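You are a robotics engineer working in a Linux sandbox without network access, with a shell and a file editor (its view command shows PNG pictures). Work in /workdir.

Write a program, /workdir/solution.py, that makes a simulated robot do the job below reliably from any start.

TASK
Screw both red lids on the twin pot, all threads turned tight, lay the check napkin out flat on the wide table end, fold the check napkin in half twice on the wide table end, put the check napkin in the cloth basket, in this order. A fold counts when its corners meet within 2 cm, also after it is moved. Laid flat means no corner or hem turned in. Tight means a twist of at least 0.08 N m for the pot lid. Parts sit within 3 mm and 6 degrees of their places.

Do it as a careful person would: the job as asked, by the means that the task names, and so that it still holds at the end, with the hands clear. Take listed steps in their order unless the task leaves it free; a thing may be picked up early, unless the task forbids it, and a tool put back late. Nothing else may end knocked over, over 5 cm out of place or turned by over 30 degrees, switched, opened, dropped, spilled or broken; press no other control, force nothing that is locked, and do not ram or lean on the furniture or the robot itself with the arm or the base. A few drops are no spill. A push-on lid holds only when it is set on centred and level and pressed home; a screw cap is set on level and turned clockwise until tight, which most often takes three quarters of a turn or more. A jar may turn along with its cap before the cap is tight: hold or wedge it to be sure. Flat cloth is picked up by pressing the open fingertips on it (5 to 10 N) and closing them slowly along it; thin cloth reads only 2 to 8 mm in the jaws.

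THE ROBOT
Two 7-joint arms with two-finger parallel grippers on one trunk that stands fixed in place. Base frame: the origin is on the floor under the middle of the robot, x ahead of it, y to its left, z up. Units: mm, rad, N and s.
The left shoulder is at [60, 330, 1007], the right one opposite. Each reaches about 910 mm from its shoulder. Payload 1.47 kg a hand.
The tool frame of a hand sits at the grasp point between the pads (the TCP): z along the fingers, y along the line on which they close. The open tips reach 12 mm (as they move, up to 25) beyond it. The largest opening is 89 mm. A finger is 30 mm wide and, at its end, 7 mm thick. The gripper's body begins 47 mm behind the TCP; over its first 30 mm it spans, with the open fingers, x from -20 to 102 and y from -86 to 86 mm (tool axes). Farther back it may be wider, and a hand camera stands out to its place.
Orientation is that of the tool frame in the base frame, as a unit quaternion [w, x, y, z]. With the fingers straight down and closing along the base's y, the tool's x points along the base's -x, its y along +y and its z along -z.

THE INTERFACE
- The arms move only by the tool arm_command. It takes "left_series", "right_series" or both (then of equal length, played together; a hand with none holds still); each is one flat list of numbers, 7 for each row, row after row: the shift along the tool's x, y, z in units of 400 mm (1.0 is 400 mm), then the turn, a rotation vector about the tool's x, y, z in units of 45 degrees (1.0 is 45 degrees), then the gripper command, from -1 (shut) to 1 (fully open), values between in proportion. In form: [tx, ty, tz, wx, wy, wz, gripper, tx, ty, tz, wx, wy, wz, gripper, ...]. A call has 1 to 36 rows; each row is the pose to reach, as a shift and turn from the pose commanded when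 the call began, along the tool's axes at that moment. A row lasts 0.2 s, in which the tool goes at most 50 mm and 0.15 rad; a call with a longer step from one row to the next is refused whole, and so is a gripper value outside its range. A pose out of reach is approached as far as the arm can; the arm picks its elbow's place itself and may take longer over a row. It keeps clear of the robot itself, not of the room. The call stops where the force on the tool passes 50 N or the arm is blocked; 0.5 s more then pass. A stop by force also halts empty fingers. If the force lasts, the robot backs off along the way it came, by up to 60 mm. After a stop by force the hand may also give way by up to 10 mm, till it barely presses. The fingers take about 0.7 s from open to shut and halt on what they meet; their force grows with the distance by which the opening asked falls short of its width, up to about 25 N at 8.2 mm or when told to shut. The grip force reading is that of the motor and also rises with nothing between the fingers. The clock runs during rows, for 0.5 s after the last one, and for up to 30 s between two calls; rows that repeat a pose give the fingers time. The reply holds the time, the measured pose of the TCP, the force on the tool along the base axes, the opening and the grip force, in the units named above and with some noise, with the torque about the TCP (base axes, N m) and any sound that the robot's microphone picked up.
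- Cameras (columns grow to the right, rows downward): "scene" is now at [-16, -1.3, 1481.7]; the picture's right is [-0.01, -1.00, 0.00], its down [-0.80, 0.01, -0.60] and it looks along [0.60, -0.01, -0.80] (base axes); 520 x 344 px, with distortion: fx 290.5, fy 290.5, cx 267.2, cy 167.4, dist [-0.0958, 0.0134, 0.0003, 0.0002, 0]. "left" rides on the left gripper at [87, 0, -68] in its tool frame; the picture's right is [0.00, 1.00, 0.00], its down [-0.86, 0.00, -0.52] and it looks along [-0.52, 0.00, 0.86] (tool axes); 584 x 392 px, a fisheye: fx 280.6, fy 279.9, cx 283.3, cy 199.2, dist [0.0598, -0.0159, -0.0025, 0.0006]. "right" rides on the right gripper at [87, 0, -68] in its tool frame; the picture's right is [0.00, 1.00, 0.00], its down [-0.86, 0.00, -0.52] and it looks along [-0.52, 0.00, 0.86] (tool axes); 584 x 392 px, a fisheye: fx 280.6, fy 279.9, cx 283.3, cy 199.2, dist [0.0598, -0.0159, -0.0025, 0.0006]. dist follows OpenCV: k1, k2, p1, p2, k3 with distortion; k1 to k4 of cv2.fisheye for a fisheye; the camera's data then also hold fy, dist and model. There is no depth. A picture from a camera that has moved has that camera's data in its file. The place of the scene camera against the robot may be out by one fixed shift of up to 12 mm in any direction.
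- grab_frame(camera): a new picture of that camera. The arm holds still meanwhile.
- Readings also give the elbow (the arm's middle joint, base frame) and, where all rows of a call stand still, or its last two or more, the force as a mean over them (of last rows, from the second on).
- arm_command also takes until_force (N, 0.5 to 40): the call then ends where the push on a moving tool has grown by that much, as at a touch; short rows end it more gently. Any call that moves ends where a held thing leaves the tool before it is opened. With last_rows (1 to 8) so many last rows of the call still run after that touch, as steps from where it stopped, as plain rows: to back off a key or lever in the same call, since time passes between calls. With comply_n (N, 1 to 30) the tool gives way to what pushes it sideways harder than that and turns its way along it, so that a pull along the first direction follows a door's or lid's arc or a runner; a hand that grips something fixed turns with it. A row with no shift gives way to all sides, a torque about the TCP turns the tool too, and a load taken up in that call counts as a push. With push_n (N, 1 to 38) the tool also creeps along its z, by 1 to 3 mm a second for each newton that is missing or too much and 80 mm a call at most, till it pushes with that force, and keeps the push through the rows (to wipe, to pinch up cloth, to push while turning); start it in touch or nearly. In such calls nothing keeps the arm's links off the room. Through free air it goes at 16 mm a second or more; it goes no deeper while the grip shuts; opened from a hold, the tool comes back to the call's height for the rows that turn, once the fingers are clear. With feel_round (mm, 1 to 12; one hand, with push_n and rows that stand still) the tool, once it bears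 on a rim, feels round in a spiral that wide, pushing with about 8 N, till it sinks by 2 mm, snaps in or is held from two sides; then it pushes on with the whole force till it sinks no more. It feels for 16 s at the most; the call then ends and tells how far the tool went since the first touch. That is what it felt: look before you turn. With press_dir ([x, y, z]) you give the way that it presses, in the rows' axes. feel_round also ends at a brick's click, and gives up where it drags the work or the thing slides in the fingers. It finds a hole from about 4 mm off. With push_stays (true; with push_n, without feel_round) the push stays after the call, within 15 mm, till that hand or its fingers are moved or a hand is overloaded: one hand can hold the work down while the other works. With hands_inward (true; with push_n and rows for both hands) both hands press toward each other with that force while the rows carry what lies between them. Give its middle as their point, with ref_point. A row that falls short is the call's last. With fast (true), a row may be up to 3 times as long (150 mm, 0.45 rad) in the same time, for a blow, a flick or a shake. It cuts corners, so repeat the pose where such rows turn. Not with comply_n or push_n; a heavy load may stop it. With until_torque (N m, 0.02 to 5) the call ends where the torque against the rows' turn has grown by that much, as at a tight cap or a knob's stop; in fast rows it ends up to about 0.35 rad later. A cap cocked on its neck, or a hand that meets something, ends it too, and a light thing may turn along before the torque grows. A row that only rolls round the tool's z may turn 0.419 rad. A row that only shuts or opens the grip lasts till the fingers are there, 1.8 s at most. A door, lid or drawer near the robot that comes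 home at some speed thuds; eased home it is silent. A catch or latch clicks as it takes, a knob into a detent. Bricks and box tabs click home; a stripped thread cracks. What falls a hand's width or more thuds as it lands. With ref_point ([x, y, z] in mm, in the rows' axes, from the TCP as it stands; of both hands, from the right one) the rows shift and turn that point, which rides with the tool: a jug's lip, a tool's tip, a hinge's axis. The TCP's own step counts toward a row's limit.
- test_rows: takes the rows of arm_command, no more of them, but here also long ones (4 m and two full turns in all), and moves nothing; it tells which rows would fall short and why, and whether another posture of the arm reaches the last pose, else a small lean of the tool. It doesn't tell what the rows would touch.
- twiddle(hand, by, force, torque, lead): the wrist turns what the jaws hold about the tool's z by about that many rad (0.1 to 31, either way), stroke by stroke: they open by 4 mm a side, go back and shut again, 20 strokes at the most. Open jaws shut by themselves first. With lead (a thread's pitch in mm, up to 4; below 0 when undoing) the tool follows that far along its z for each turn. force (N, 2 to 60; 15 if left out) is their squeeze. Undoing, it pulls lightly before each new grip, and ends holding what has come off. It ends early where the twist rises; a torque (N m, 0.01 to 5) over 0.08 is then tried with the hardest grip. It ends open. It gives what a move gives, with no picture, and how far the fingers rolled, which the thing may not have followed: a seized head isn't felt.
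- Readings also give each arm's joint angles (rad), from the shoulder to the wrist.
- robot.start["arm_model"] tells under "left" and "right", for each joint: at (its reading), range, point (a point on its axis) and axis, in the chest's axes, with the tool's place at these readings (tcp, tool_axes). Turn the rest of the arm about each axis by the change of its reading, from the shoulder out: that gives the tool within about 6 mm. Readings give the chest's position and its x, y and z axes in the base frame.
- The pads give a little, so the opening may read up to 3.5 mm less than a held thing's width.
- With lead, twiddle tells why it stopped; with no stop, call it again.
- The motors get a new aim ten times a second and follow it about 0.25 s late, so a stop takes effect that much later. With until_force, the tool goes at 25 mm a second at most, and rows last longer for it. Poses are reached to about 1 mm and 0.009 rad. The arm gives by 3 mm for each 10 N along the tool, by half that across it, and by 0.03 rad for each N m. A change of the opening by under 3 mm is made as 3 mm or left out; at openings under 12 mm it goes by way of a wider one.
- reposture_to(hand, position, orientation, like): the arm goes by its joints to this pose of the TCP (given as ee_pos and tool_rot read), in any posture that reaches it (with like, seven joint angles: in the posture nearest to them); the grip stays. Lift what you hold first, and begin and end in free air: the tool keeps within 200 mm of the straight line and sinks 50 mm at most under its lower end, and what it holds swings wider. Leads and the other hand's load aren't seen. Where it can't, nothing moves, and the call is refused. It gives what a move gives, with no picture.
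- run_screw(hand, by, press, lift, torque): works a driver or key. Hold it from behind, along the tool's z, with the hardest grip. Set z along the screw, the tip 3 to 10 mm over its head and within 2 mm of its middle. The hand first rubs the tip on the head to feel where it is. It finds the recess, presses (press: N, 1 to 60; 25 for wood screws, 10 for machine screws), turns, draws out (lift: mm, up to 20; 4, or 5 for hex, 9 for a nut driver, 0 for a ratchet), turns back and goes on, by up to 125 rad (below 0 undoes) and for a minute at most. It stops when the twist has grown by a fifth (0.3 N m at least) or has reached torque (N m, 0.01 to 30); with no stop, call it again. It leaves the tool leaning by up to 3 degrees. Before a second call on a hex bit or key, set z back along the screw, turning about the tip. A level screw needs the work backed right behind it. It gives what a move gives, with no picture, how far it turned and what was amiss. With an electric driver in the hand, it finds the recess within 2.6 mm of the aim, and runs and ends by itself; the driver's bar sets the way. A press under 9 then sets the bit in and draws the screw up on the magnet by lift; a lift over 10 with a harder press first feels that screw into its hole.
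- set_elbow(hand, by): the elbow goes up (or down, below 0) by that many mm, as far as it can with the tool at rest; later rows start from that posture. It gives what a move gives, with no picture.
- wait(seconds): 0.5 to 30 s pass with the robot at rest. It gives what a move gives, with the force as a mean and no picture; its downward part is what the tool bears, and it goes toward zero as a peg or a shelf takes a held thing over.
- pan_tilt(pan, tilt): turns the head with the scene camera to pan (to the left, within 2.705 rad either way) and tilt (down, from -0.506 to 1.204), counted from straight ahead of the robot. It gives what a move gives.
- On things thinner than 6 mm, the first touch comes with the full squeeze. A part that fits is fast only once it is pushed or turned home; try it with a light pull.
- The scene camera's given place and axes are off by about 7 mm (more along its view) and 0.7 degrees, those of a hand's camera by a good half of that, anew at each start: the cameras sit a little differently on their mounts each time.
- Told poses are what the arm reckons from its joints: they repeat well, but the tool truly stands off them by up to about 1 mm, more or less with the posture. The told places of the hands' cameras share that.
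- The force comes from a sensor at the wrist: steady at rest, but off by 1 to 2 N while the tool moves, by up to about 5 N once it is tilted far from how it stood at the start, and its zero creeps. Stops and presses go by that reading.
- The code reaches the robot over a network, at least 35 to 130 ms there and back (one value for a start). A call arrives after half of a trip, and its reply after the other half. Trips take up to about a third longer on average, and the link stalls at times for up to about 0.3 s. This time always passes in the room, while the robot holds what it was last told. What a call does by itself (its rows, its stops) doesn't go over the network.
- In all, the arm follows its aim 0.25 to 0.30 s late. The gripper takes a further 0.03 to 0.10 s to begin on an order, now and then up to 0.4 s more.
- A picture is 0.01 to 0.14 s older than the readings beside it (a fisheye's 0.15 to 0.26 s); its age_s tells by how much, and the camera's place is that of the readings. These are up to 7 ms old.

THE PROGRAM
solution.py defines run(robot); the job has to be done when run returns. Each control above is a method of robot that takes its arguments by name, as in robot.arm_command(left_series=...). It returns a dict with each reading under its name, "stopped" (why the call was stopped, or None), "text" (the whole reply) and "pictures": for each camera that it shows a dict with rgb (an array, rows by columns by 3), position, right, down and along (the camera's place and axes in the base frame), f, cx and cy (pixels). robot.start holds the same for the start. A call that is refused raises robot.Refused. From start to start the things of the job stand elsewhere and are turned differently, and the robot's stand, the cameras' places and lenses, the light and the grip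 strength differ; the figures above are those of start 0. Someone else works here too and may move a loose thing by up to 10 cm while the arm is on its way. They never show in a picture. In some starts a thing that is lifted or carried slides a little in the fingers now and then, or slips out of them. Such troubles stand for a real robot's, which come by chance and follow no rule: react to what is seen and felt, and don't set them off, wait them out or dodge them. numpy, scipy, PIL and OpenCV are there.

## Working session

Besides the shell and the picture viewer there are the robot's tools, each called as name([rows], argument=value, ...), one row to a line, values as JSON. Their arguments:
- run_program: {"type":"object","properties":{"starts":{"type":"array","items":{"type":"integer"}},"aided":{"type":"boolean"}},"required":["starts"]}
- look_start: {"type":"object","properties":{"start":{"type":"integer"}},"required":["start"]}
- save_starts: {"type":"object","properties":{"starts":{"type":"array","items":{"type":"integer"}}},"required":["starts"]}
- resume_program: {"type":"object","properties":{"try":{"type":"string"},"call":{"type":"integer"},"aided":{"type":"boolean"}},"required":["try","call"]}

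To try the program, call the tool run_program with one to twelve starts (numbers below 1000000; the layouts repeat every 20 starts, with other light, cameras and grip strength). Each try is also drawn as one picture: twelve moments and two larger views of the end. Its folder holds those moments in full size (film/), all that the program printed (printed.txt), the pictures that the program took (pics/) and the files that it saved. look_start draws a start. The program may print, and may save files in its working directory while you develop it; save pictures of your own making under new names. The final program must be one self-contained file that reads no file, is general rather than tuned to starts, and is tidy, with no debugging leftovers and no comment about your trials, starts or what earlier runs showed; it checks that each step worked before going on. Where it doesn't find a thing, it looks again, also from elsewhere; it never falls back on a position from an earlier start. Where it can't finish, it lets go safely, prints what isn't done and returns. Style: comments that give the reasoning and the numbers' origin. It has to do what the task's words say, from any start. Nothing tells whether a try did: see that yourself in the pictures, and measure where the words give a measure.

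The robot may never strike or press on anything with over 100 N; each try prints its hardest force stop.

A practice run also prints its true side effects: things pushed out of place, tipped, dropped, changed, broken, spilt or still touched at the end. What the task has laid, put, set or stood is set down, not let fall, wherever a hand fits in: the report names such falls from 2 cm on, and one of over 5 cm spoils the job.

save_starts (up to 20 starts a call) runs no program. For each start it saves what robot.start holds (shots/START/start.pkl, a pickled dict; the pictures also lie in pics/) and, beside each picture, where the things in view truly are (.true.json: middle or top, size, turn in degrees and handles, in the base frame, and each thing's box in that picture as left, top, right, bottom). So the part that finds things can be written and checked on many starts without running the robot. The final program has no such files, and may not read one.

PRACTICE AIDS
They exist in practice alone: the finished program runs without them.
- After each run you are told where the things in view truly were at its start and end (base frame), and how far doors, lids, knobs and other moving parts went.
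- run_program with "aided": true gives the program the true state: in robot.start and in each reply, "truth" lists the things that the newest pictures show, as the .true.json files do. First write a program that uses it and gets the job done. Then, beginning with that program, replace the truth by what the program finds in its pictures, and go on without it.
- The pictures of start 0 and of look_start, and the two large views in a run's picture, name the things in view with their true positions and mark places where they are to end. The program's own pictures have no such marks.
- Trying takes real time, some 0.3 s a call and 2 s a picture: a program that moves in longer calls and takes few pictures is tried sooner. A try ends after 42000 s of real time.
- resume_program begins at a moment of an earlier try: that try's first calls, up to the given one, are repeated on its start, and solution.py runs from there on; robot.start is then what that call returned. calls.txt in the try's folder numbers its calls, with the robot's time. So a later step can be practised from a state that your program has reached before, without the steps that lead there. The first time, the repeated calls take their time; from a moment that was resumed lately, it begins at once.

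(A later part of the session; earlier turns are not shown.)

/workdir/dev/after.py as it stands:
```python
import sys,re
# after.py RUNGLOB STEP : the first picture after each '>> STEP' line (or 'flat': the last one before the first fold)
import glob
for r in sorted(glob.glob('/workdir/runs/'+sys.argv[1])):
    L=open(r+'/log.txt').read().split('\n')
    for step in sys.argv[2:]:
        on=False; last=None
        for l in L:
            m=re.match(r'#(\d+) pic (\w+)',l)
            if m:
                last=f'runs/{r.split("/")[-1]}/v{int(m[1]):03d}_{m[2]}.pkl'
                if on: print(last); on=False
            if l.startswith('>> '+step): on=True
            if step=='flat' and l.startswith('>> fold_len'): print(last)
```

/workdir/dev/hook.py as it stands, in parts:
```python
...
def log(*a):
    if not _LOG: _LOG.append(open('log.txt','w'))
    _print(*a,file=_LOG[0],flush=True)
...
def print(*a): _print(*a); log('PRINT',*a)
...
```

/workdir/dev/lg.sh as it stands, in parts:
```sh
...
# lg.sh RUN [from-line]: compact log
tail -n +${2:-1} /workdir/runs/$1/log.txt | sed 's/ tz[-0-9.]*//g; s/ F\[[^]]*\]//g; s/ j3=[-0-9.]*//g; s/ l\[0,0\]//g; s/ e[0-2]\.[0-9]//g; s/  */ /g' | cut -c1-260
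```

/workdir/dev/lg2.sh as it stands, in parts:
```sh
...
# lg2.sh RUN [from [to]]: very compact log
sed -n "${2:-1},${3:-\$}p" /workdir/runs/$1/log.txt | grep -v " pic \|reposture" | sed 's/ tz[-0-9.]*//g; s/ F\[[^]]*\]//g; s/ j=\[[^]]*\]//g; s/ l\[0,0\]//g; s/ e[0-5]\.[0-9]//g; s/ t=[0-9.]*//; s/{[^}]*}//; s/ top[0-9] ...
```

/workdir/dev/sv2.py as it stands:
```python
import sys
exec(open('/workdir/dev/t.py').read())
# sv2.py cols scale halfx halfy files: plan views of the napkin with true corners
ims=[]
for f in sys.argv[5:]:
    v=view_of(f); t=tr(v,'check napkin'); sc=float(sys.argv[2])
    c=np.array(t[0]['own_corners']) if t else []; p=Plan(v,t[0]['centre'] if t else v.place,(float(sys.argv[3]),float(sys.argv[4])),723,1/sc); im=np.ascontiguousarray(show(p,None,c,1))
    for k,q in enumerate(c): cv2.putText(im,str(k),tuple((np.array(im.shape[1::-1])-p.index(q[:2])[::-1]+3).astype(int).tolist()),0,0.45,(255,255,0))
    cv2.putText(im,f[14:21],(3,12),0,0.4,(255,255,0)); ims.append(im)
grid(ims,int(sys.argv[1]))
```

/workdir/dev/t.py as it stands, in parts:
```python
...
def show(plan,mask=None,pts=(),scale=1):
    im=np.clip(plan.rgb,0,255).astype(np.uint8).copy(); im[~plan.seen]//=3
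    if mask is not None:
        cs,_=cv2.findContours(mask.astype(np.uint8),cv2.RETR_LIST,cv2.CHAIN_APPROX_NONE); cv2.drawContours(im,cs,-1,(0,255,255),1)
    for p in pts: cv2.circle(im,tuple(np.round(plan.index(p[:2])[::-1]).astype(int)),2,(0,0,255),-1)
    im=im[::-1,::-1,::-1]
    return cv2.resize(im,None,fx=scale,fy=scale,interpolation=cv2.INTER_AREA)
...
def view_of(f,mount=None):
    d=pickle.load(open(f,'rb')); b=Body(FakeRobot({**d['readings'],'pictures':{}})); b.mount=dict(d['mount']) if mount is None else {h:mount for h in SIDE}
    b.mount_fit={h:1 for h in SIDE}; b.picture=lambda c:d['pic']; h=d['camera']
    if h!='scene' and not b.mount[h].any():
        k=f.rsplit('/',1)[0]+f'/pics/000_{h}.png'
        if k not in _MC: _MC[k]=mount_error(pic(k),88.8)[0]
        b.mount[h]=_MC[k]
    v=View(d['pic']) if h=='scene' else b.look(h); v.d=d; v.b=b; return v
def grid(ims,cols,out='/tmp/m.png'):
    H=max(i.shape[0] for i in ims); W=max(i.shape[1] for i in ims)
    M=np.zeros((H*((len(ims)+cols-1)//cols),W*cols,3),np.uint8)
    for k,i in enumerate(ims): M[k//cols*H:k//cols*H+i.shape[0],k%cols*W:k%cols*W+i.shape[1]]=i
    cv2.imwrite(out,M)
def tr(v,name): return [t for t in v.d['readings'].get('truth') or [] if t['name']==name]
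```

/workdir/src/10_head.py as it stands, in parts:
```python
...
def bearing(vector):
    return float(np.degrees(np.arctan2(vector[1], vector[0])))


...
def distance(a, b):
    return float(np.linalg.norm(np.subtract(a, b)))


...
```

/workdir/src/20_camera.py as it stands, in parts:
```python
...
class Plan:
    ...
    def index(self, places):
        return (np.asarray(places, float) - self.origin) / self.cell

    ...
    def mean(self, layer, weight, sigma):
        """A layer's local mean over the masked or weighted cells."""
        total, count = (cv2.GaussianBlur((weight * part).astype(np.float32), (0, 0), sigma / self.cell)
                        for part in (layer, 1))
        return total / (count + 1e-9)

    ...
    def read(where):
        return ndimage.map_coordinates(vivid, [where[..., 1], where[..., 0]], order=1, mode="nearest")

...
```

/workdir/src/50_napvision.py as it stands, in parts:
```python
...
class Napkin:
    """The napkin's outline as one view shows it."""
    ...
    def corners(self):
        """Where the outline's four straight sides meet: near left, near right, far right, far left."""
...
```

View /workdir/runs/056_start66/film.png

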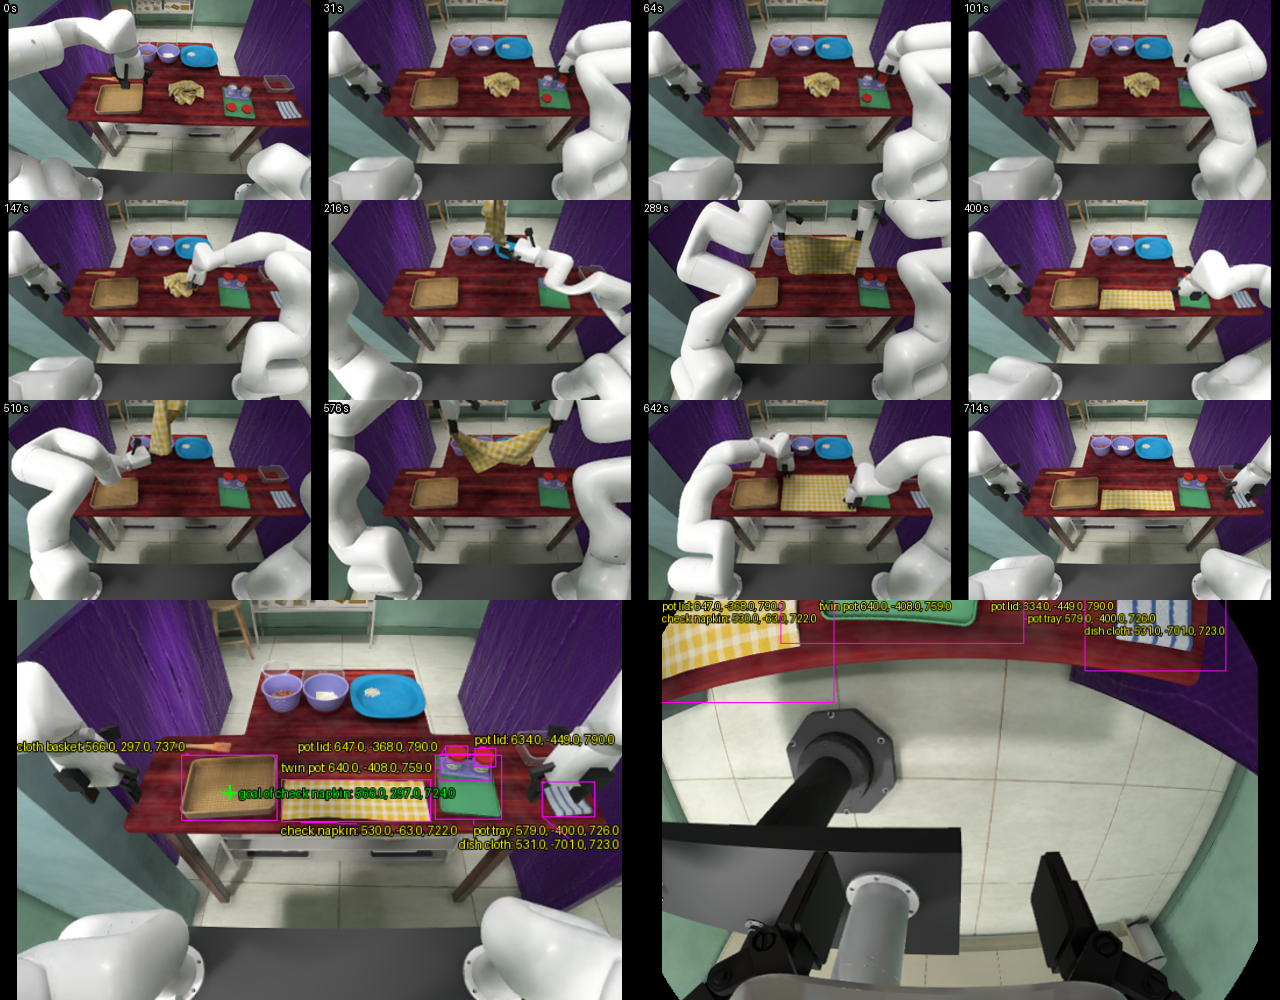

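```bash
cd /workdir; cat dev/arm.py; grep -h "l\[4[01],-\?8[5-7]\]" runs/056_start*/log.txt | grep -o "[LR]\[[-0-9,]*\] y[0-9]* l\[4[01],-\?8[5-7]\].\{0,70\}j=\[[^]]*\]" | sed 's/ e[0-9].* j=/ /' | awk 'NR%9==0' | head -50
```

```text
exec(open('/workdir/dev/t.py').read())
AM=pickle.load(open('/workdir/shots/0/start.pkl','rb'))['arm_model']
def fk(h,q):
    m=AM[h]; P=np.array(m['point'],float); A=np.array(m['axis'],float)
    # forearm start: foot of the elbow on joint 5's axis
    f=P[4]+A[4]*((P[3]-P[4])@A[4])
    pts=np.vstack([P,m['tcp'],f]); own=[0,1,2,3,4,5,6,7,4]; T=np.array(m['tool_axes'],float)
    for j in range(7):
        R=Rotation.from_rotvec(A[j]*(q[j]-m['at'][j])); c=pts[j].copy()
        for i in range(9):
            if own[i]>j: pts[i]=c+R.apply(pts[i]-c)
        A[j+1:]=R.apply(A[j+1:]) if j<6 else A[j+1:]; T=R.apply(T)
    return pts+[0,0,1007],T
def ik(h,pose,j3=0):
    t=np.radians(arm_bearing(h,pose.tip)); q0=np.array([-SIDE[h]*t,0.5,j3,1.6,0,1.2,SIDE[h]*(np.radians(pose.yaw-180)-t)])
    if h=='right': q0=np.array([t,0.5,j3,1.6,0,1.2,-(np.radians(pose.yaw-180)-t)])
    def r(q):
        p,T=fk(h,q); return np.concatenate([p[7]-pose.tcp,200*(T-pose.rotation.as_matrix().T).ravel(),[50*(q[2]-j3)]])
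    s=least_squares(r,q0); return s.x,np.abs(s.fun).max()
def segs(h,q):
    p,T=fk(h,q); tcp=p[7]; cam=tcp+87*T[0]-80*T[2]
    return {'fore':(p[8],p[4]),'wrist':(p[4],p[6]-97*T[2]),'col':(p[6]-97*T[2],tcp-110*T[2]),'cam':(cam,tcp-90*T[2])}
def sd(a,b):
    u=np.linspace(0,1,25)[:,None]; return np.linalg.norm((a[0]+u*(a[1]-a[0]))[:,None]-(b[0]+u*(b[1]-b[0])),axis=2).min()
def clear(ql,qr):
    L,R=segs('left',ql),segs('right',qr); return sorted((round(sd(L[a],R[b])),a,b) for a in L for b in R)[:3]
R[654,9,310] y245 l[41,86] [2.4,-0.9,-1.9,1.9,1.8,0.6,-2.8]
R[659,3,317] y245 l[40,86] [2.3,-1.6,-1.5,2.1,0.0,-0.1,-1.7]
L[664,82,297] y115 l[40,-86] [0.6,0.5,-0.6,2.0,2.1,1.5,-2.4]
L[666,183,225] y115 l[40,-86] [0.5,0.7,-0.8,2.0,2.1,1.9,-2.4]
R[667,-183,225] y245 l[40,86] [1.8,-1.9,-1.6,2.1,-0.2,0.4,-1.6]
L[686,3,277] y115 l[40,-86] [0.5,0.6,-0.4,1.9,2.2,1.4,-2.4]
R[567,-156,301] y245 l[40,86] [1.7,-1.5,-1.5,2.5,0.6,0.2,-2.1]
R[666,-183,225] y245 l[40,86] [0.4,0.7,-0.7,2.0,2.1,1.8,-2.5]
L[657,4,323] y115 l[40,-86] [0.4,0.4,-0.2,2.0,2.1,1.2,-2.5]
R[666,-183,224] y245 l[40,86] [1.8,-1.9,-1.6,2.1,-0.3,0.4,-1.6]
L[465,89,225] y115 l[40,-86] [1.9,-0.4,-1.9,2.7,1.9,1.2,-2.9]
R[466,-89,225] y245 l[40,86] [0.7,0.1,-0.7,2.7,2.0,1.6,-2.8]
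R[457,-90,225] y245 l[40,86] [1.6,-1.8,-2.0,2.8,-0.4,-0.1,-1.6]
L[601,18,308] y115 l[40,-86] [0.0,0.2,0.2,2.2,2.1,1.2,-2.6]
L[649,-39,282] y115 l[40,-86] [0.8,0.5,-0.5,2.0,2.3,1.3,-2.5]
R[656,-183,225] y245 l[40,86] [1.8,-1.8,-1.7,2.1,-0.2,0.3,-1.6]
R[656,-183,226] y245 l[41,86] [1.9,-1.4,-1.7,2.1,0.8,0.5,-2.3]
R[656,-183,225] y245 l[40,86] [0.5,0.7,-0.7,2.0,2.1,1.9,-2.5]
L[656,183,225] y115 l[40,-86] [1.8,-1.6,-1.7,2.1,0.5,0.4,-2.1]
L[455,89,224] y115 l[40,-86] [1.6,-1.8,-1.7,2.8,0.8,-0.1,-2.5]
L[458,90,225] y115 l[40,-86] [1.7,-0.7,-1.7,2.7,1.8,0.9,-3.0]
L[644,-10,333] y115 l[40,-86] [2.3,-1.6,-1.5,2.1,-0.0,-0.2,-1.5]
R[623,30,289] y245 l[40,86] [2.4,-0.8,-1.9,2.0,2.0,0.7,-2.9]
L[568,142,324] y115 l[40,-86] [0.2,0.1,-0.4,2.4,1.9,1.5,-2.5]
R[656,-182,225] y245 l[40,86] [0.4,0.7,-0.7,2.0,2.1,1.8,-2.5]
R[457,-89,223] y245 l[40,86] [1.6,-1.8,-2.0,2.8,-0.4,-0.1,-1.6]
L[683,21,308] y115 l[40,-86] [0.5,0.5,-0.4,1.9,2.2,1.3,-2.4]
R[656,-182,225] y245 l[40,86] [1.8,-1.9,-1.7,2.1,-0.3,0.3,-1.6]
R[656,-183,223] y244 l[41,86] [1.8,-1.9,-1.7,2.1,-0.2,0.3,-1.6]
L[621,55,298] y115 l[40,-86] [2.1,-1.7,-1.5,2.3,0.4,-0.1,-2.0]
L[595,119,324] y115 l[40,-86] [0.7,0.2,-0.8,2.3,2.0,1.5,-2.4]
R[656,-183,224] y245 l[40,86] [1.8,-1.9,-1.7,2.1,-0.2,0.3,-1.6]
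L[656,182,225] y115 l[40,-86] [-0.3,0.6,0.1,2.0,1.8,1.5,-2.6]
R[457,-90,225] y245 l[40,86] [1.6,-1.8,-1.8,2.8,0.1,-0.2,-2.0]
L[456,89,225] y115 l[40,-86] [0.4,0.1,-0.4,2.7,2.0,1.6,-2.8]
L[563,86,300] y115 l[40,-86] [1.8,-0.7,-1.6,2.4,1.7,0.7,-2.7]
R[656,-181,224] y245 l[40,86] [0.6,0.8,-1.0,2.1,2.3,2.0,-2.4]
R[643,33,309] y245 l[40,86] [0.8,0.4,-0.6,2.0,2.3,1.3,-2.4]
L[613,-19,335] y115 l[40,-86] [0.9,0.3,-0.6,2.1,2.3,1.3,-2.4]
L[456,89,225] y115 l[40,-86] [1.6,-1.8,-1.8,2.8,0.1,-0.1,-2.0]
R[641,-25,361] y245 l[40,86] [0.8,0.3,-0.7,2.1,2.2,1.3,-2.3]
R[656,-182,225] y245 l[40,86] [1.8,-1.7,-1.7,2.1,0.1,0.3,-1.9]
R[672,-38,264] y246 l[40,87] [2.2,-1.7,-1.6,2.1,0.1,0.0,-1.8]
R[657,-182,225] y245 l[40,86] [0.4,0.7,-0.7,2.0,2.1,1.8,-2.5]
R[457,-90,223] y245 l[40,86] [1.6,-1.8,-1.8,2.8,0.1,-0.2,-2.0]
L[597,22,356] y115 l[40,-86] [2.1,-0.4,-1.8,2.2,2.0,0.9,-2.6]
L[656,182,227] y115 l[40,-86] [1.8,-1.8,-1.7,2.1,-0.1,0.3,-1.7]
R[662,-20,326] y245 l[40,86] [2.3,-1.6,-1.5,2.1,-0.1,-0.1,-1.5]
L[457,91,227] y115 l[40,-86] [1.6,-1.8,-1.9,2.8,-0.2,-0.1,-1.7]
R[639,0,305] y245 l[40,86] [1.1,0.5,-0.9,2.1,2.4,1.5,-2.4]
```

```bash
cd /workdir; f(){ awk '/>> fold_crosswise/{c=1} c&&/^#/{print; n++} /^PRINT|^MEAS/{if(c)exit}' runs/$1/log.txt | grep -v " pic " | sed 's/ tz[-0-9.]*//g; s/ F\[[^]]*\]//g; s/ t=[0-9.]*//; s/{[^}]*}//; s/ top[0-9]*//; s/  */ /g; s/\[\([-0-9.]*\), /[\1,/g' | cut -c1-${2:-330} | head -${3:-9}; }; for r in 61 66 73; do echo == $r; f 056_start$r; done; echo == 76; f 056_start76; grep "#29[0-4] " runs/056_start76/log.txt | cut -c1-330
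```

```text
== 61
#128 R[678,-260,130] y180 l[0,0] e0.6 op88.8 j=[0.5,0.7,-0.6,1.5,0.4,1.1,-0.1] L[577,39,131] y-0 l[10,0] e2.0 op88.8 j=[0.6,0.4,-0.0,1.8,-0.1,0.8,-2.5] | [[692,94,721],[694,-319,721],[695,-316,726],[690,89,722]] o0.51
#129 reposture REFUSED it found no way there; nothing moved
#130 R[677,-111,90] y180 l[0,0] e96.9 op88.8 j=[-0.1,0.9,0.8,1.3,-0.7,1.2,0.7] L[577,-73,102] y-0 l[10,0] e112.6 op88.8 j=[0.7,0.6,0.0,1.5,-0.2,0.8,-2.3] the arm fell short ['left hand out of reach, approached as far as the arm can: row 4 (row 4: the arm would meet the other arm; short by 39.0 mm and 0.0 rad)'] | [[692,94,721],[
== 66
#172 R[580,-211,131] y179 l[0,0] e0.7 op88.9 j=[0.7,0.4,-0.6,1.9,0.2,0.9,0.1] L[481,92,132] y-1 l[10,0] e1.0 op88.9 j=[1.2,0.1,-0.6,2.3,-0.1,0.6,-2.5] | [[590,-268,726],[598,145,733],[597,144,721],[585,-269,726]] o0.5
#173 R[580,-61,89] y179 l[0,0] e96.4 op88.9 j=[0.1,0.6,0.4,1.7,-0.3,0.9,0.7] L[480,-39,98] y-1 l[10,0] e104.1 op88.9 j=[1.2,0.4,-0.5,2.0,0.1,0.7,-2.5] the arm fell short ['left hand out of reach, approached as far as the arm can: row 4 (row 4: the arm would meet the other arm; short by 21.0 mm and 0.0 rad)'] | [[590,-268,726],[5
== 73
#195 R[477,-166,130] y178 l[0,0] e0.5 op88.9 j=[0.6,0.1,-0.3,2.3,0.0,0.8,0.4] L[379,137,134] y-1 l[10,-1] e1.8 op88.9 j=[0.7,-0.3,-0.1,2.7,-0.2,0.6,-2.4] | [[493,191,721],[486,-221,721],[488,-223,722],[491,186,722]] o0.51
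#196 R[478,-16,90] y178 l[0,0] e96.7 op88.9 j=[0.6,0.3,0.1,2.0,-0.0,0.8,0.7] L[378,-3,94] y-2 l[10,0] e98.7 op88.9 j=[0.8,0.1,0.1,2.4,-0.3,0.6,-2.1] the arm fell short ['left hand out of reach, approached as far as the arm can: row 4 (row 4: the arm would meet the other arm; short by 8.0 mm and 0.0 rad)'] | [[493,191,721],[486,-
== 76
#160 L[476,286,130] y179 l[0,0] e0.2 op88.8 j=[0.6,-0.0,-0.5,2.4,-0.0,0.8,0.1] R[377,-13,130] y359 l[10,0] e2.7 op88.8 j=[0.6,-0.0,0.2,2.4,-0.2,0.7,-2.1] | [[498,345,725],[487,-70,724],[485,-71,721],[483,331,720]] o0.51
#161 L[477.0,137.1,-7.7] y179 l[0,0] e1.5 op88.8 j=[-0.3,0.5,0.7,2.2,-0.7,0.6,0.9] R[376.0,138.5,-4.7] y359 l[10,0] e0.8 op88.8 j=[0.8,0.6,0.2,1.9,-0.5,0.6,-1.7] | [[498,345,725],[487,-70,724],[485,-71,721],[483,331,720]] o0.51
#162 L[476.9,136.0,2.0] y179 l[0,0] e9.8 op11.1 j=[-0.3,0.5,0.8,2.3,-0.6,0.6,0.9] R[377.0,138.3,3.8] y359 l[10,0] e8.6 op9.7 j=[0.8,0.6,0.2,1.9,-0.5,0.6,-1.7] | [[499,303,725],[485,-32,725],[482,-35,721],[484,290,720]] o0.42
#163 L[475.4,136.1,7.3] y179 l[0,0] e3.1 op11.1 j=[-0.4,0.5,0.8,2.3,-0.6,0.6,0.9] R[375.8,137.7,8.5] y359 l[10,0] e3.6 op9.7 j=[0.8,0.6,0.2,1.9,-0.5,0.6,-1.7] | [[497,303,725],[486,-34,725],[483,-37,721],[482,290,721]] o0.42
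#164 L[477,76,185] y179 l[0,0] e1.1 op11.1 j=[-0.7,0.4,1.3,2.0,-0.4,1.1,0.8] R[377,79,185] y359 l[10,0] e1.0 op9.7 j=[0.6,0.1,0.3,2.0,-0.2,0.9,-2.0] | [[499,98,737],[513,62,738],[503,69,725],[484,79,742]] o0.05
#165 L[478.7,296.6,6.2] y179 l[0,0] e0.9 op11.1 j=[-1.0,0.6,1.0,2.4,-0.9,0.6,0.7] R[380.0,298.3,6.9] y359 l[10,0] e0.9 op9.7 j=[1.0,1.1,0.3,1.1,-0.5,1.0,-1.7] | [[500,133,721],[511,129,731],[503,123,721],[480,140,724]] o0.24
#166 L[478.7,296.6,6.2] y179 l[0,0] e0.0 op36.3 j=[-1.0,0.6,1.0,2.4,-0.9,0.6,0.7] R[380.0,297.8,5.8] y359 l[10,0] e1.2 op36.3 j=[1.0,1.1,0.3,1.1,-0.5,1.0,-1.7] | [[500,133,721],[511,128,733],[503,122,721],[480,140,724]] o0.26
#167 reposture left [-1.321,0.538, 1.279, 2.381, -0.796, 0.761, 0.531] [-0.602,0.176, 0.564, 2.426, -0.182, 0.576, 0.091] 
#168 L[479,342,49] y179 l[0,0] e36.8 op36.3 j=[-0.6,0.2,0.6,2.4,-0.2,0.6,0.1] R[380,343,45] y359 l[30,0] e40.6 op36.3 j=[1.2,1.1,0.1,0.9,-0.7,1.0,-1.5] the arm fell short | [[500,133,721],[511,128,733],[503,122,721],[480,140,724]] o0.27
#290 t=728.9 L[477.6,139.9,7.4] y179 l[0,0] e3.0 op9.7 F[0.6,-0.1,0.3] tz0.0 j=[-0.4,0.5,0.8,2.3,-0.6,0.6,0.8] R[378.3,141.3,8.2] y359 l[10,0] e4.3 op10.7 F[0.3,-0.5,0.0] tz0.01 j=[0.8,0.6,0.2,1.9,-0.5,0.6,-1.7]     | [[506,307,729],[485,-33,722],[482,-33,721],[490,296,720]] top757 o0.42
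#291 t=732.6 L[478,77,184] y179 l[0,0] e0.7 op9.7 F[0.3,-0.4,0.3] tz0.01 j=[-0.7,0.4,1.4,2.0,-0.4,1.1,0.8] R[379,80,185] y359 l[10,0] e0.8 op10.7 F[0.4,-0.4,-0.1] tz0.01 j=[0.7,0.1,0.3,2.0,-0.2,0.9,-2.0]     | [[499,77,740],[498,61,728],[477,87,722],[469,74,736]] top934 o0.06
#292 t=737.0 L[481.6,296.9,6.8] y179 l[0,0] e1.2 op9.7 F[-1.7,-0.6,0.9] tz0.0 j=[-1.0,0.5,1.0,2.4,-0.8,0.6,0.7] R[381.1,299.3,5.7] y359 l[10,0] e1.2 op10.7 F[2.2,-0.8,0.3] tz0.0 j=[1.0,1.1,0.3,1.1,-0.5,1.0,-1.8]     | [[507,140,721],[491,116,721],[460,103,721],[472,132,729]] top755 o0.24
#293 t=738.1 L[481.4,297.0,6.7] y179 l[0,0] e0.3 op36.8 F[0.8,0.2,0.0] tz0.01 j=[-1.0,0.5,1.0,2.4,-0.8,0.6,0.7] R[380.0,298.7,4.8] y359 l[10,0] e1.5 op35.9 F[-0.1,-0.5,-0.2] tz0.02 j=[1.0,1.1,0.3,1.1,-0.5,1.0,-1.8]     | [[507,140,721],[491,116,721],[461,102,721],[472,131,729]] top751 o0.26
#294 t=740.4 L[482,341,62] y179 l[0,0] e25.1 op36.8 F[0.8,-0.8,0.4] tz0.0 j=[-1.4,0.5,1.3,2.4,-0.7,0.8,0.5] R[381,345,61] y359 l[30,0] e24.2 op35.9 F[0.4,-0.4,1.7] tz0.03 j=[1.2,1.1,0.1,0.9,-0.7,1.1,-1.5]   stopped in row 9 (left hand): the arm was blocked (arm near the other arm); the commanded pose is now the measured one  | [
```

```bash
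cd /workdir; cat > dev/step.sh <<'P'
#!/bin/bash
# step.sh RUN STEP NTH LINES : log lines of the NTH occurrence of a step (joints and forces dropped unless J=1)
awk -v s="$2" -v k="${3:-1}" '$1==">>"&&$2==s{n++} n>=k&&/^#/{print}' /workdir/runs/$1/log.txt | grep -v " pic \|reposture" | head -${4:-8} | sed 's/ tz[-0-9.]*//g; s/ t=[0-9.]*//; s/{[^}]*}//; s/ top[0-9]*//; s/ l\[0,0\]//g; s/ e[0-5]\.[0-9]//g' | { [ -n "$F" ] && cat || sed 's/ F\[[^]]*\]//g'; } | { [ -n "$J" ] && cat || sed 's/ j=\[[^]]*\]//g'; } | sed 's/  */ /g' | awk '{ i=index($0,"|"); if(i){ t=substr($0,i); if(t==last) $0=substr($0,1,i-1); last=t }; print }' | cut -c1-260
P
chmod +x dev/step.sh; for a in "67 1" "67 2" "69 1" "69 2" "60 1" "62 1"; do set -- $a; echo == $a; dev/step.sh 056_start$1 fold_crosswise $2 8 | sed -n '2,8p' | grep -v "op36.*|.*XX"; done; grep -h "^MEAS" runs/056_start6[79]/log.txt | cut -c1-60
```

```text
== 67 1
#141 L[632.3,31.7,-6.8] y182 op88.8 R[531.9,24.9,-5.1] y362 l[10,0] op88.8 
#142 L[632.3,28.5,1.3] y182 e8.3 op10.0 R[533.4,26.9,3.1] y362 l[10,0] e8.3 op4.0 | [[651,196,721],[640,-139,721],[638,-140,722],[648,187,722]] o0.41
#143 L[631.7,29.6,6.1] y182 op9.6 R[531.9,26.7,7.2] y362 l[10,0] op4.0 | [[653,199,721],[640,-139,721],[639,-140,721],[649,189,722]] o0.42
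#144 L[632,-29,184] y182 op8.8 R[532,-32,185] y362 l[10,0] op4.0 | [[656,-28,723],[639,-33,735],[642,-36,738],[654,-27,740]] o0.05
#145 L[623.2,191.3,5.6] y182 op8.8 R[523.5,187.3,4.7] y362 l[10,0] op4.0 | [[655,15,721],[638,21,723],[640,22,724],[647,38,722]] o0.24
#146 L[623.2,190.9,5.8] y182 op36.0 R[523.6,187.2,4.6] y362 l[10,0] op36.0 | [[655,15,721],[638,21,723],[640,21,724],[647,38,722]] o0.25
#147 L[622,236,86] y182 op36.0 R[522,232,85] y362 l[10,0] op36.0 | [[655,15,721],[638,21,723],[640,21,724],[647,38,722]] o0.26
== 67 2
#268 L[630.2,24.0,-7.0] y183 op88.8 R[530.4,19.1,-4.5] y363 l[10,1] op88.8 
#269 L[631.0,24.1,1.2] y183 e8.4 op3.6 R[531.8,20.5,3.3] y363 l[10,1] e8.0 op3.6 | [[649,194,721],[647,-141,721],[645,-141,722],[646,179,722]] o0.41
#270 L[630.1,25.1,5.7] y183 op3.2 R[530.0,20.4,8.0] y363 l[10,0] op3.6 | [[649,195,721],[647,-141,721],[645,-140,722],[646,180,722]] o0.41
#271 L[630,-30,184] y183 op3.2 R[531,-37,184] y363 l[10,1] op3.6 | [[658,-30,727],[641,-39,736],[641,-43,739],[659,-20,750]] o0.05
#272 L[616.1,189.7,7.1] y183 op3.6 R[517.1,184.7,6.5] y363 l[10,1] op3.6 | [[656,20,721],[638,24,724],[637,24,726],[651,46,722]] o0.24
#273 L[616.0,189.4,7.1] y183 op36.8 R[517.2,184.6,6.6] y363 l[10,1] op36.4 | [[656,20,721],[638,24,724],[637,24,726],[651,46,722]] o0.26
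#274 L[613,234,87] y183 op36.4 R[514,229,87] y363 l[10,1] op36.4 | [[656,20,722],[638,24,724],[637,24,726],[651,46,722]] o0.27
== 69 1
#203 L[627.6,90.9,-7.7] y181 op88.3 R[528.9,88.4,-3.9] y361 l[10,0] op88.8 
#204 L[629.2,89.9,1.7] y181 e9.5 op3.2 R[528.6,88.7,3.4] y361 l[10,0] e7.4 op7.6 | [[649,256,728],[641,-74,723],[640,-76,721],[636,246,721]] o0.41
#205 L[627.9,90.6,5.4] y181 op3.2 R[527.3,87.7,8.5] y361 l[10,0] op2.8 | [[638,258,727],[635,-72,722],[635,-73,721],[625,247,720]] o0.41
#206 L[627,40,184] y181 op3.2 R[528,37,184] y362 l[10,0] op2.8 | [[649,61,738],[631,17,739],[634,31,738],[622,40,731]] o0.05
#207 L[621.8,258.6,7.4] y181 l[8,0] op3.7 R[523.0,258.4,11.2] y362 l[18,0] op3.7 | [[648,104,721],[628,92,727],[630,93,722],[613,96,723]] o0.23
#208 L[622.5,258.7,6.1] y181 l[8,0] op36.3 R[523.5,259.3,13.5] y362 l[19,0] op36.1 | [[644,104,721],[624,92,726],[626,93,722],[608,97,723]] o0.24
#209 L[621,303,86] y181 l[8,0] op36.3 R[522,302,85] y362 l[38,0] e8.3 op36.1 | [[644,104,721],[624,93,727],[626,93,722],[609,97,723]] o0.27
== 69 2
#359 L[627.6,102.9,-7.0] y179 op88.3 R[530.5,105.2,-4.9] y359 l[10,0] op88.8 | [[646,316,724],[639,-98,721],[637,-99,722],[647,304,723]] o0.51
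#360 L[630.5,102.5,2.1] y179 e9.3 op9.9 R[529.4,105.7,3.7] y359 l[10,0] e8.6 op10.3 | [[651,279,725],[641,-60,721],[638,-60,722],[652,267,723]] o0.42
#361 L[629.0,103.3,6.6] y179 op9.7 R[527.9,105.1,8.1] y359 l[10,0] op10.3 | [[651,280,724],[641,-60,721],[638,-59,722],[652,268,723]] o0.42
#362 L[628,41,184] y179 op9.7 R[529,43,184] y359 l[10,0] op10.3 | [[620,81,721],[624,35,725],[645,27,738],[636,64,731]] o0.07
#363 L[634.4,258.7,7.1] y179 l[14,0] op9.9 R[534.0,263.7,8.3] y359 l[24,0] op10.3 | [[614,101,721],[622,87,725],[644,98,724],[624,123,720]] o0.23
#364 L[634.0,259.2,7.4] y179 l[14,0] op36.8 R[533.8,262.8,6.8] y359 l[24,0] op36.1 | [[617,100,721],[624,84,723],[646,95,721],[626,122,721]] o0.24
#365 L[635,304,85] y179 l[14,0] op36.8 R[535,307,86] y359 l[46,0] op36.3 | [[617,100,721],[624,84,724],[646,95,722],[626,122,721]] o0.25
== 60 1
#155 L[529.6,39.3,-7.4] y178 op88.7 R[430.1,40.1,-5.5] y359 l[10,0] op88.7 
#156 L[530.4,37.1,1.9] y178 e9.4 op6.7 R[430.7,42.6,3.0] y359 l[10,0] e8.7 op2.9 | [[556,205,721],[539,-126,721],[538,-129,725],[554,203,722]] o0.41
#157 L[529.6,37.8,7.2] y178 op6.7 R[429.5,40.6,7.7] y359 l[10,0] op2.9 | [[555,204,721],[539,-126,721],[538,-129,725],[552,203,722]] o0.41
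#158 L[530,-37,184] y179 op6.7 R[430,-34,185] y358 l[10,0] op2.9 | [[548,-25,733],[537,-40,731],[543,-47,734],[543,-15,736]] o0.05
#159 L[536.2,183.1,7.1] y179 op6.7 R[435.9,185.1,5.8] y359 l[10,0] op2.9 | [[551,18,725],[544,13,723],[545,12,726],[548,20,724]] o0.22
#160 L[536.1,183.5,6.0] y179 op36.0 R[435.5,185.0,5.3] y359 l[10,0] op36.8 | [[551,18,725],[544,13,723],[545,12,726],[548,20,723]] o0.24
#161 L[537,228,87] y179 op36.0 R[437,230,86] y359 l[10,0] op36.8 | [[551,18,725],[544,13,723],[545,12,726],[548,20,724]] o0.26
== 62 1
#185 L[480.9,77.9,-6.8] y181 op88.7 R[381.9,77.1,-3.6] y361 l[10,0] op88.7 
#186 L[483.1,76.9,2.0] y181 e9.2 op10.8 R[381.7,77.6,3.4] y361 l[10,0] e7.1 op2.9 | [[497,248,721],[491,-88,721],[489,-93,723],[498,243,721]] o0.41
#187 L[480.7,78.4,5.7] y181 op10.8 R[380.3,76.2,7.8] y361 l[10,0] op2.9 | [[494,247,721],[491,-88,721],[489,-93,722],[495,242,721]] o0.41
#188 L[480,-6,185] y180 op10.8 R[383,-7,185] y361 l[10,0] op2.9 | [[478,7,721],[494,-2,737],[495,-4,735],[492,10,737]] o0.05
#189 L[475.5,214.7,4.9] y181 op10.8 R[376.9,212.5,5.7] y361 l[10,0] op2.9 | [[475,32,724],[487,44,726],[486,42,729],[485,55,729]] o0.23
#190 L[475.6,214.6,5.0] y181 op36.9 R[376.9,212.4,5.7] y361 l[10,0] op36.9 | [[475,32,724],[487,44,726],[486,41,729],[485,55,729]] o0.24
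#191 L[475,259,86] y181 op36.9 R[376,257,86] y361 l[10,0] op36.9 | [[475,32,724],[487,44,726],[486,41,729],[485,55,729]] o0.26
MEAS [[493, 235], [493, -175], [768, -174], [763, 239]] [410
MEAS [[508, 233], [514, -179], [650, -178], [648, 242]] [412
MEAS [[504, 205], [504, 11], [660, 11], [640, 235]] [194.199
MEAS [[494, 228], [502, -185], [774, -178], [769, 236]] [412
MEAS [[505, 227], [512, -188], [649, -180], [645, 236]] [415
MEAS [[496, 204], [506, 7], [668, 18], [629, 239]] [197.3000
MEAS [[502, 303], [501, -115], [773, -118], [772, 299]] [417
MEAS [[508, 297], [510, -120], [646, -117], [643, 301]] [417
MEAS [[508, 308], [489, 98], [644, 80], [641, 293]] [211.300
MEAS [[508, 310], [492, -100], [767, -109], [773, 305]] [410
MEAS [[517, 314], [504, -100], [641, -106], [650, 315]] [413
MEAS [[517, 284], [502, 81], [651, 82], [652, 291]] [203.800
MEAS [[555, 602], [516, 384], [670, 350], [699, 581]] [221.6
```

```bash
cd /workdir; python3 dev/sv2.py 4 1.5 105 140 $(python3 dev/after.py '056_start6[0279]' fold_crosswise) $(python3 dev/after.py '056_start71' fold_crosswise)
```

```text
(no output)
```

View /tmp/m.png

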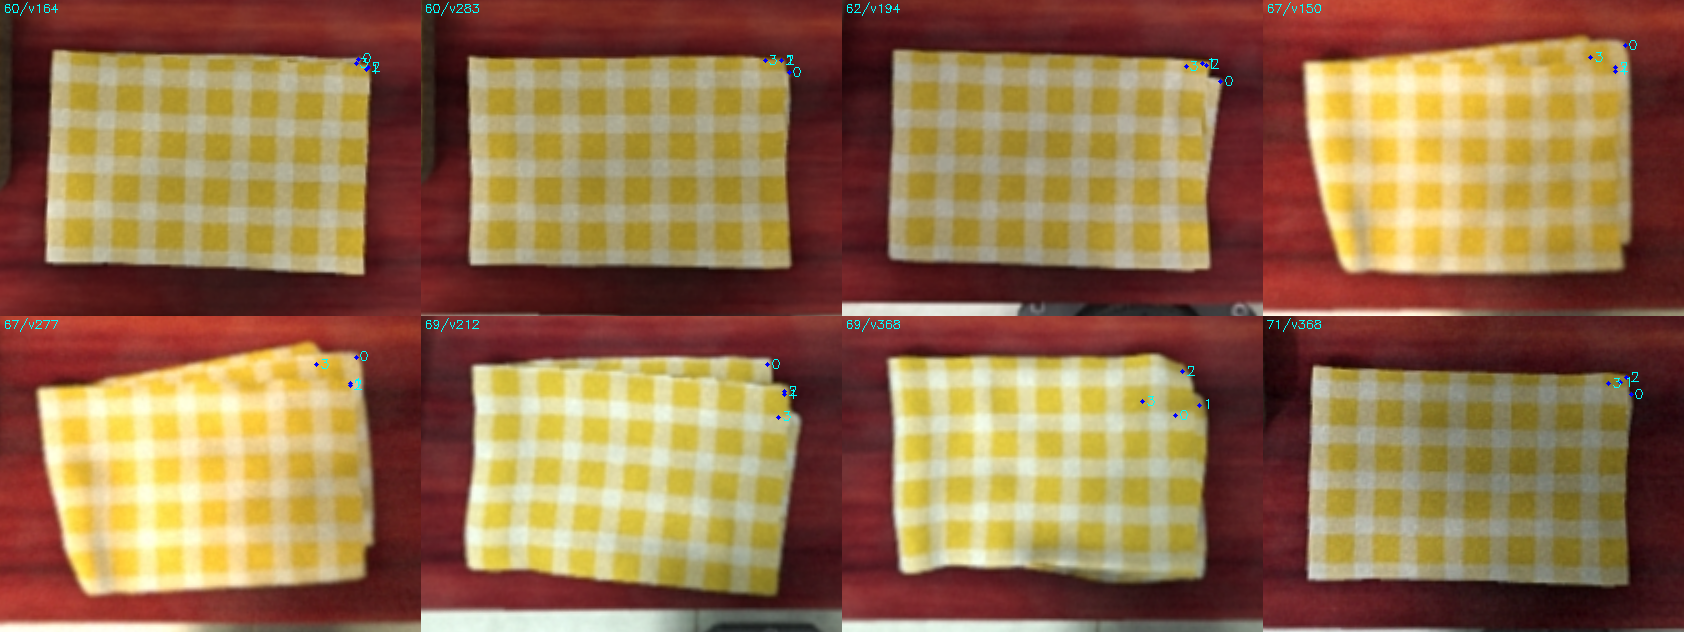

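```bash
cd /workdir; python3 dev/sv2.py 5 0.68 175 240 $(python3 dev/after.py '056_start61' draw_out | sed -n '2,5p') $(python3 dev/after.py '056_start62' draw_out | sed -n '2,6p') $(python3 dev/after.py '056_start64' draw_out | sed -n '1,2p') $(python3 dev/after.py '056_start67' draw_out | sed -n '2p') $(python3 dev/after.py '056_start69' draw_out | sed -n '1p') $(python3 dev/after.py '056_start71' draw_out | sed -n '1,2p'); dev/step.sh 056_start61 draw_out 2 3;  dev/step.sh 056_start61 draw_out 1 3; dev/step.sh 056_start61 lay_back 2 5
```

```text
#219 L[726.6,28.0,10.9] y180 l[26,0] op32.0 R[710.9,-254.9,7.9] y180 l[12,0] op31.6 | [[521,83,679],[520,-314,664],[723,-322,721],[749,88,721]] o0.81
#220 L[802.2,32.0,7.9] y180 l[26,0] op32.0 R[802.9,-264.4,3.1] y180 l[12,0] op31.6 | [[527,61,721],[555,-336,729],[816,-327,721],[798,87,721]] o0.97
#221 L[802,33,57] y180 l[26,0] op32.0 R[803,-264,53] y180 l[12,0] op31.6 | [[527,61,721],[555,-336,729],[818,-325,721],[798,87,721]] o0.96
#103 L[725.9,6.6,12.1] y180 l[26,0] op32.0 R[735.1,-287.6,9.1] y180 l[12,0] op32.0 | [[513,78,684],[517,-326,678],[752,-337,734],[748,61,721]] o0.84
#104 L[805.2,33.2,7.1] y180 l[26,0] op32.0 R[806.3,-264.0,2.9] y180 l[12,0] e6.3 op32.0 | [[544,95,721],[546,-316,726],[822,-316,723],[812,85,722]] o0.99
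#105 L[804,32,56] y180 l[26,0] op32.0 R[806,-263,52] y180 l[12,0] op32.0 | [[544,95,721],[546,-316,726],[821,-316,723],[811,84,721]] o0.99
#212 L[845,68,277] y99 l[40,0] op2.0 R[845,-299,278] y270 l[28,0] op1.6 | [[843,86,983],[837,-320,1014],[833,-326,844],[838,72,770]] o0.14
#213 L[523,67,21] y99 op2.0 R[522,-302,21] y270 op1.6 | [[515,85,731],[523,-323,759],[723,-322,721],[749,88,721]] o0.8
#214 L[521,66,21] y99 op45.6 R[522,-301,21] y270 op45.6 | [[520,84,679],[519,-318,682],[723,-322,721],[749,88,721]] o0.81
#215 L[511,66,80] y99 op45.6 R[513,-301,81] y270 op45.6 | [[521,83,679],[521,-314,664],[723,-322,721],[749,88,721]] o0.81
#216 R[594,-115,303] y180 l[20,0] op88.8 L[350,439,240] y180 op88.8 | [[521,83,679],[520,-314,664],[723,-322,721],[749,88,721]] o0.81
```

View /tmp/m.png

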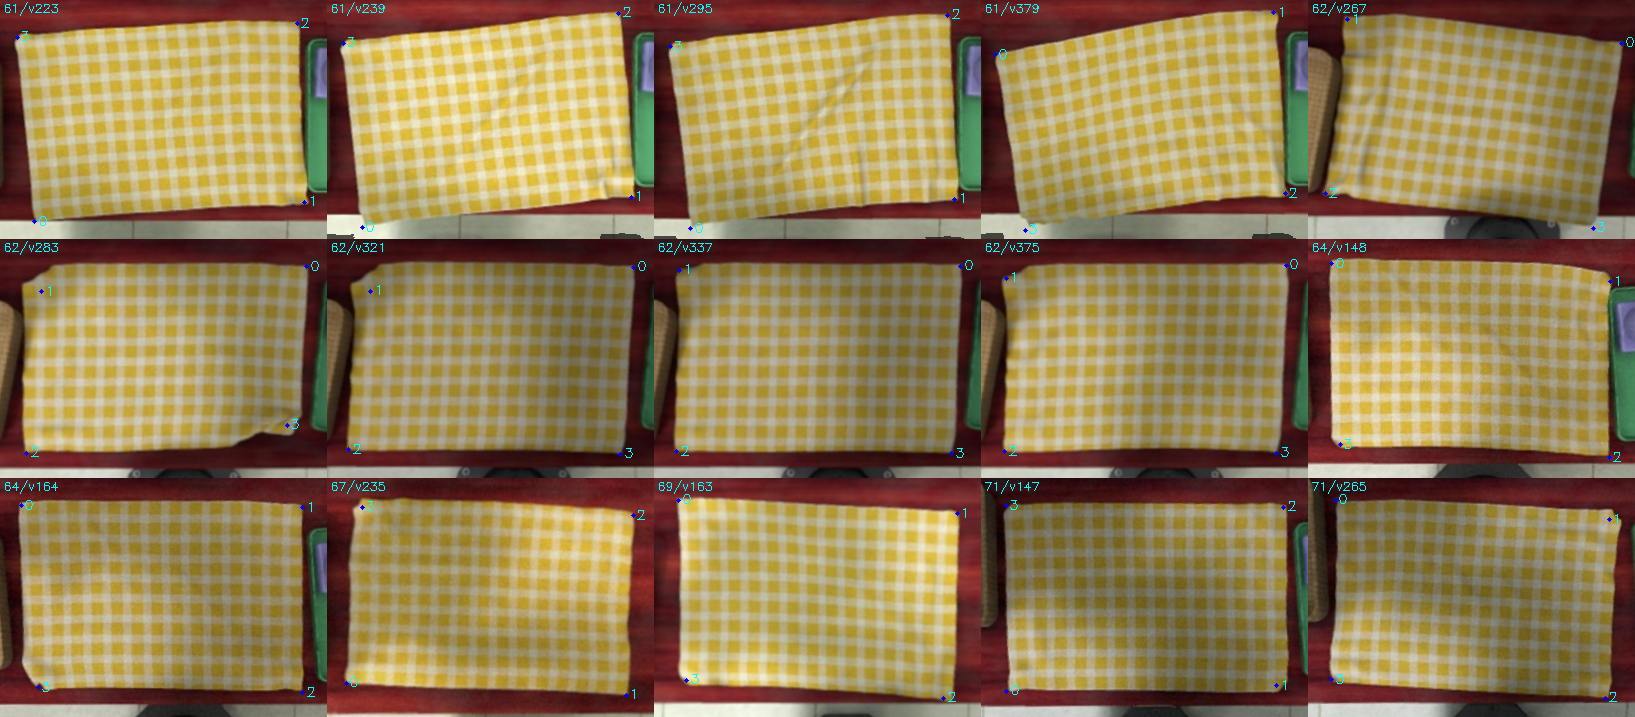

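```bash
cd /workdir; cat > /tmp/c.py <<'P'
exec(open('/workdir/dev/t.py').read())
v=view_of('runs/056_start69/v163_right.pkl'); t=tr(v,'check napkin')[0]
n=Napkin(v,t['centre'],(250,520)); print(n.corners(),np.array(t['own_corners']))
box=cv2.boxPoints(cv2.minAreaRect(n.outline.astype(np.float32))).astype(float)
box = box[np.argsort([-bearing(corner - box.mean(0)) % 360 for corner in box])][[2, 1, 0, 3]]; print(box)
for start, end, opposite in zip(box, np.roll(box, -1, 0), np.roll(box, -2, 0)):
    along = (n.outline - start) @ (end - start) / distance(start, end) ** 2
    inward = (n.outline - end) @ (opposite - end) / distance(opposite, end) ** 2
    side = n.outline[(np.abs(along - 0.5) < 0.42) & (inward < 0.4)]
    print(len(side),cv2.fitLine(side.astype(np.float32), cv2.DIST_HUBER, 1.0, 0.01, 0.01).ravel(),cv2.fitLine(side.astype(np.float32), cv2.DIST_L2, 1.0, 0.01, 0.01).ravel())
print(cv2.__version__)
P
python3 /tmp/c.py; dev/step.sh 056_start73 catch_lowest 3 14 | tail -9;  F=1 dev/step.sh 056_start73 catch_lowest 4 8 | tail -3
```

```text
[[ 508.37  263.28]
 [ 484.42  -70.52]
 [ 757.51 -120.8 ]
 [ 780.87  324.92]] [[ 776.  306.  724.]
 [ 756. -104.  721.]
 [ 485.  -84.  744.]
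 [ 511.  294.  729.]]
[[ 475.26  320.81]
 [ 452.59 -115.2 ]
 [ 758.18 -131.09]
 [ 780.85  304.92]]
524 [  0.07   1.   496.01  91.08] [  0.1    0.99 489.47  58.37]
412 [  0.98  -0.18 619.68 -95.42] [  0.92  -0.39 562.64 -70.89]
367 [  0.05   1.   768.43  87.44] [  0.05   1.   768.4   87.  ]
399 [  0.98   0.22 629.1  290.59] [  0.92   0.4  583.94 271.47]
4.12.0
#118 R[668,-24,311] y245 l[40,86] op1.4 | [[600,6,1226],[660,-41,1011],[634,19,1097],[589,29,1427]] o0.12
#119 L[478,175,401] y90 op1.4 R[477,-208,400] y270 op1.4 | [[474,94,906],[478,-225,1141],[478,-133,949],[478,193,1158]] o0.22
#120 L[478,229,399] y90 op1.4 R[478,-262,400] y270 op1.4 | [[496,78,939],[478,-278,1141],[427,-109,996],[478,246,1157]] o0.19
#121 L[605,187,19] y90 op1.4 R[603,-221,18] y270 op1.4 | [[445,128,721],[603,-238,758],[404,-121,724],[605,204,777]] o0.47
#123 L[605,187,19] y90 op46.1 | [[444,128,721],[603,-238,758],[404,-121,725],[616,204,739]] o0.48
#124 L[605,188,79] y90 op46.1 
#125 L[409,124,151] y180 l[12,0] op88.9 
#128 L[450.9,109.2,4.4] y115 op31.7 
#129 L[451.2,107.8,1.6] y115 op2.2 | [[451,129,720],[603,-238,758],[404,-121,725],[598,208,740]] o0.46
#144 R[656,-181,226] y245 l[40,87] op88.9 F[0.1,-0.2,-1.2] | [[625,25,1390],[573,-49,1081],[635,11,1015],[620,37,1235]] o0.09
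#146 R[585,-90,308] y245 l[40,86] op88.9 F[0.1,-0.4,-1.1] | [[625,25,1390],[573,-50,1081],[635,11,1015],[620,37,1235]] o0.09
#147 R[643,33,309] y245 l[40,86] op88.9 F[0.2,-0.6,-1.0] | [[625,25,1390],[574,-45,1081],[635,12,1016],[620,37,1235]] o0.09
```

```bash
cd /workdir; cat > /tmp/c.py <<'P'
exec(open('/workdir/dev/t.py').read())
ims=[]
for f in ['69/v163_right','61/v223_right','61/v295_right','61/v239_right']:
    v=view_of('runs/056_start'+f+'.pkl'); t=tr(v,'check napkin')[0]
    n=Napkin(v,t['centre'],(200,250)); ims.append(np.ascontiguousarray(show(n.plan,n.mask,n.corners(),0.75)))
grid(ims,4)
P
python3 /tmp/c.py; awk '/^>> catch_lowest/{n++} n>=7&&n<=9' runs/056_start73/log.txt | grep -v " pic " | sed 's/ tz[-0-9.]*//g; s/ t=[0-9.]*//; s/ j=\[[^]]*\]//g; s/ top[0-9]*//;s/  */ /g' | grep -B1 -A1 "until_force" | cut -c1-330
```

```text
#250 L[477,145,400] y90 l[0,0] e1.9 op2.2 F[0.5,-0.5,0.1] R[477,-183,399] y270 l[0,0] e1.5 op2.2 F[0.4,0.6,-0.6] | [[474,76,1077],[478,-194,1154],[480,-167,1169],[479,144,1094]] o0.2
#251 L[478,191,400] y90 l[0,0] e37.5 op2.2 F[0.4,-1.4,0.0] R[478,-228,400] y270 l[0,0] e35.8 op2.2 F[0.5,1.3,-0.4] {'until_force': 1.5} ASKED | [[481,145,1044],[478,-239,1155],[475,-208,1169],[473,189,1096]] o0.18
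HANG 419 l:c3@25 r:c1@36
--
#261 L[477,158,400] y90 l[0,0] e0.8 op2.5 F[0.3,-0.5,0.0] R[478,-194,401] y270 l[0,0] e1.0 op2.2 F[0.5,0.6,-0.1] | [[478,158,1068],[478,-199,1157],[466,-179,1158],[483,155,1090]] o0.26
#262 L[478,194,400] y90 l[0,0] e33.9 op2.5 F[0.2,-1.3,0.0] R[477,-231,401] y270 l[0,0] e33.3 op2.2 F[0.2,1.0,-0.1] {'until_force': 1.5} ASKED | [[487,141,1061],[478,-236,1157],[473,-208,1166],[476,183,1091]] o0.18
HANG 425 l:c3@31 r:c1@37
--
#273 L[478,146,400] y90 l[0,0] e1.3 op2.5 F[0.5,-0.5,0.3] R[478,-185,401] y270 l[0,0] e1.2 op2.2 F[0.2,0.7,-0.6] | [[477,123,1051],[479,-193,1149],[478,-184,1156],[484,146,1092]] o0.21
#274 L[477,189,400] y90 l[0,0] e39.3 op2.5 F[0.5,-1.5,0.2] R[478,-226,400] y270 l[0,0] e38.7 op2.2 F[-0.2,1.7,-0.8] {'until_force': 1.5} ASKED | [[484,130,1063],[479,-234,1148],[478,-225,1155],[473,177,1092]] o0.17
HANG 415 l:c3@31 r:c1@29
```

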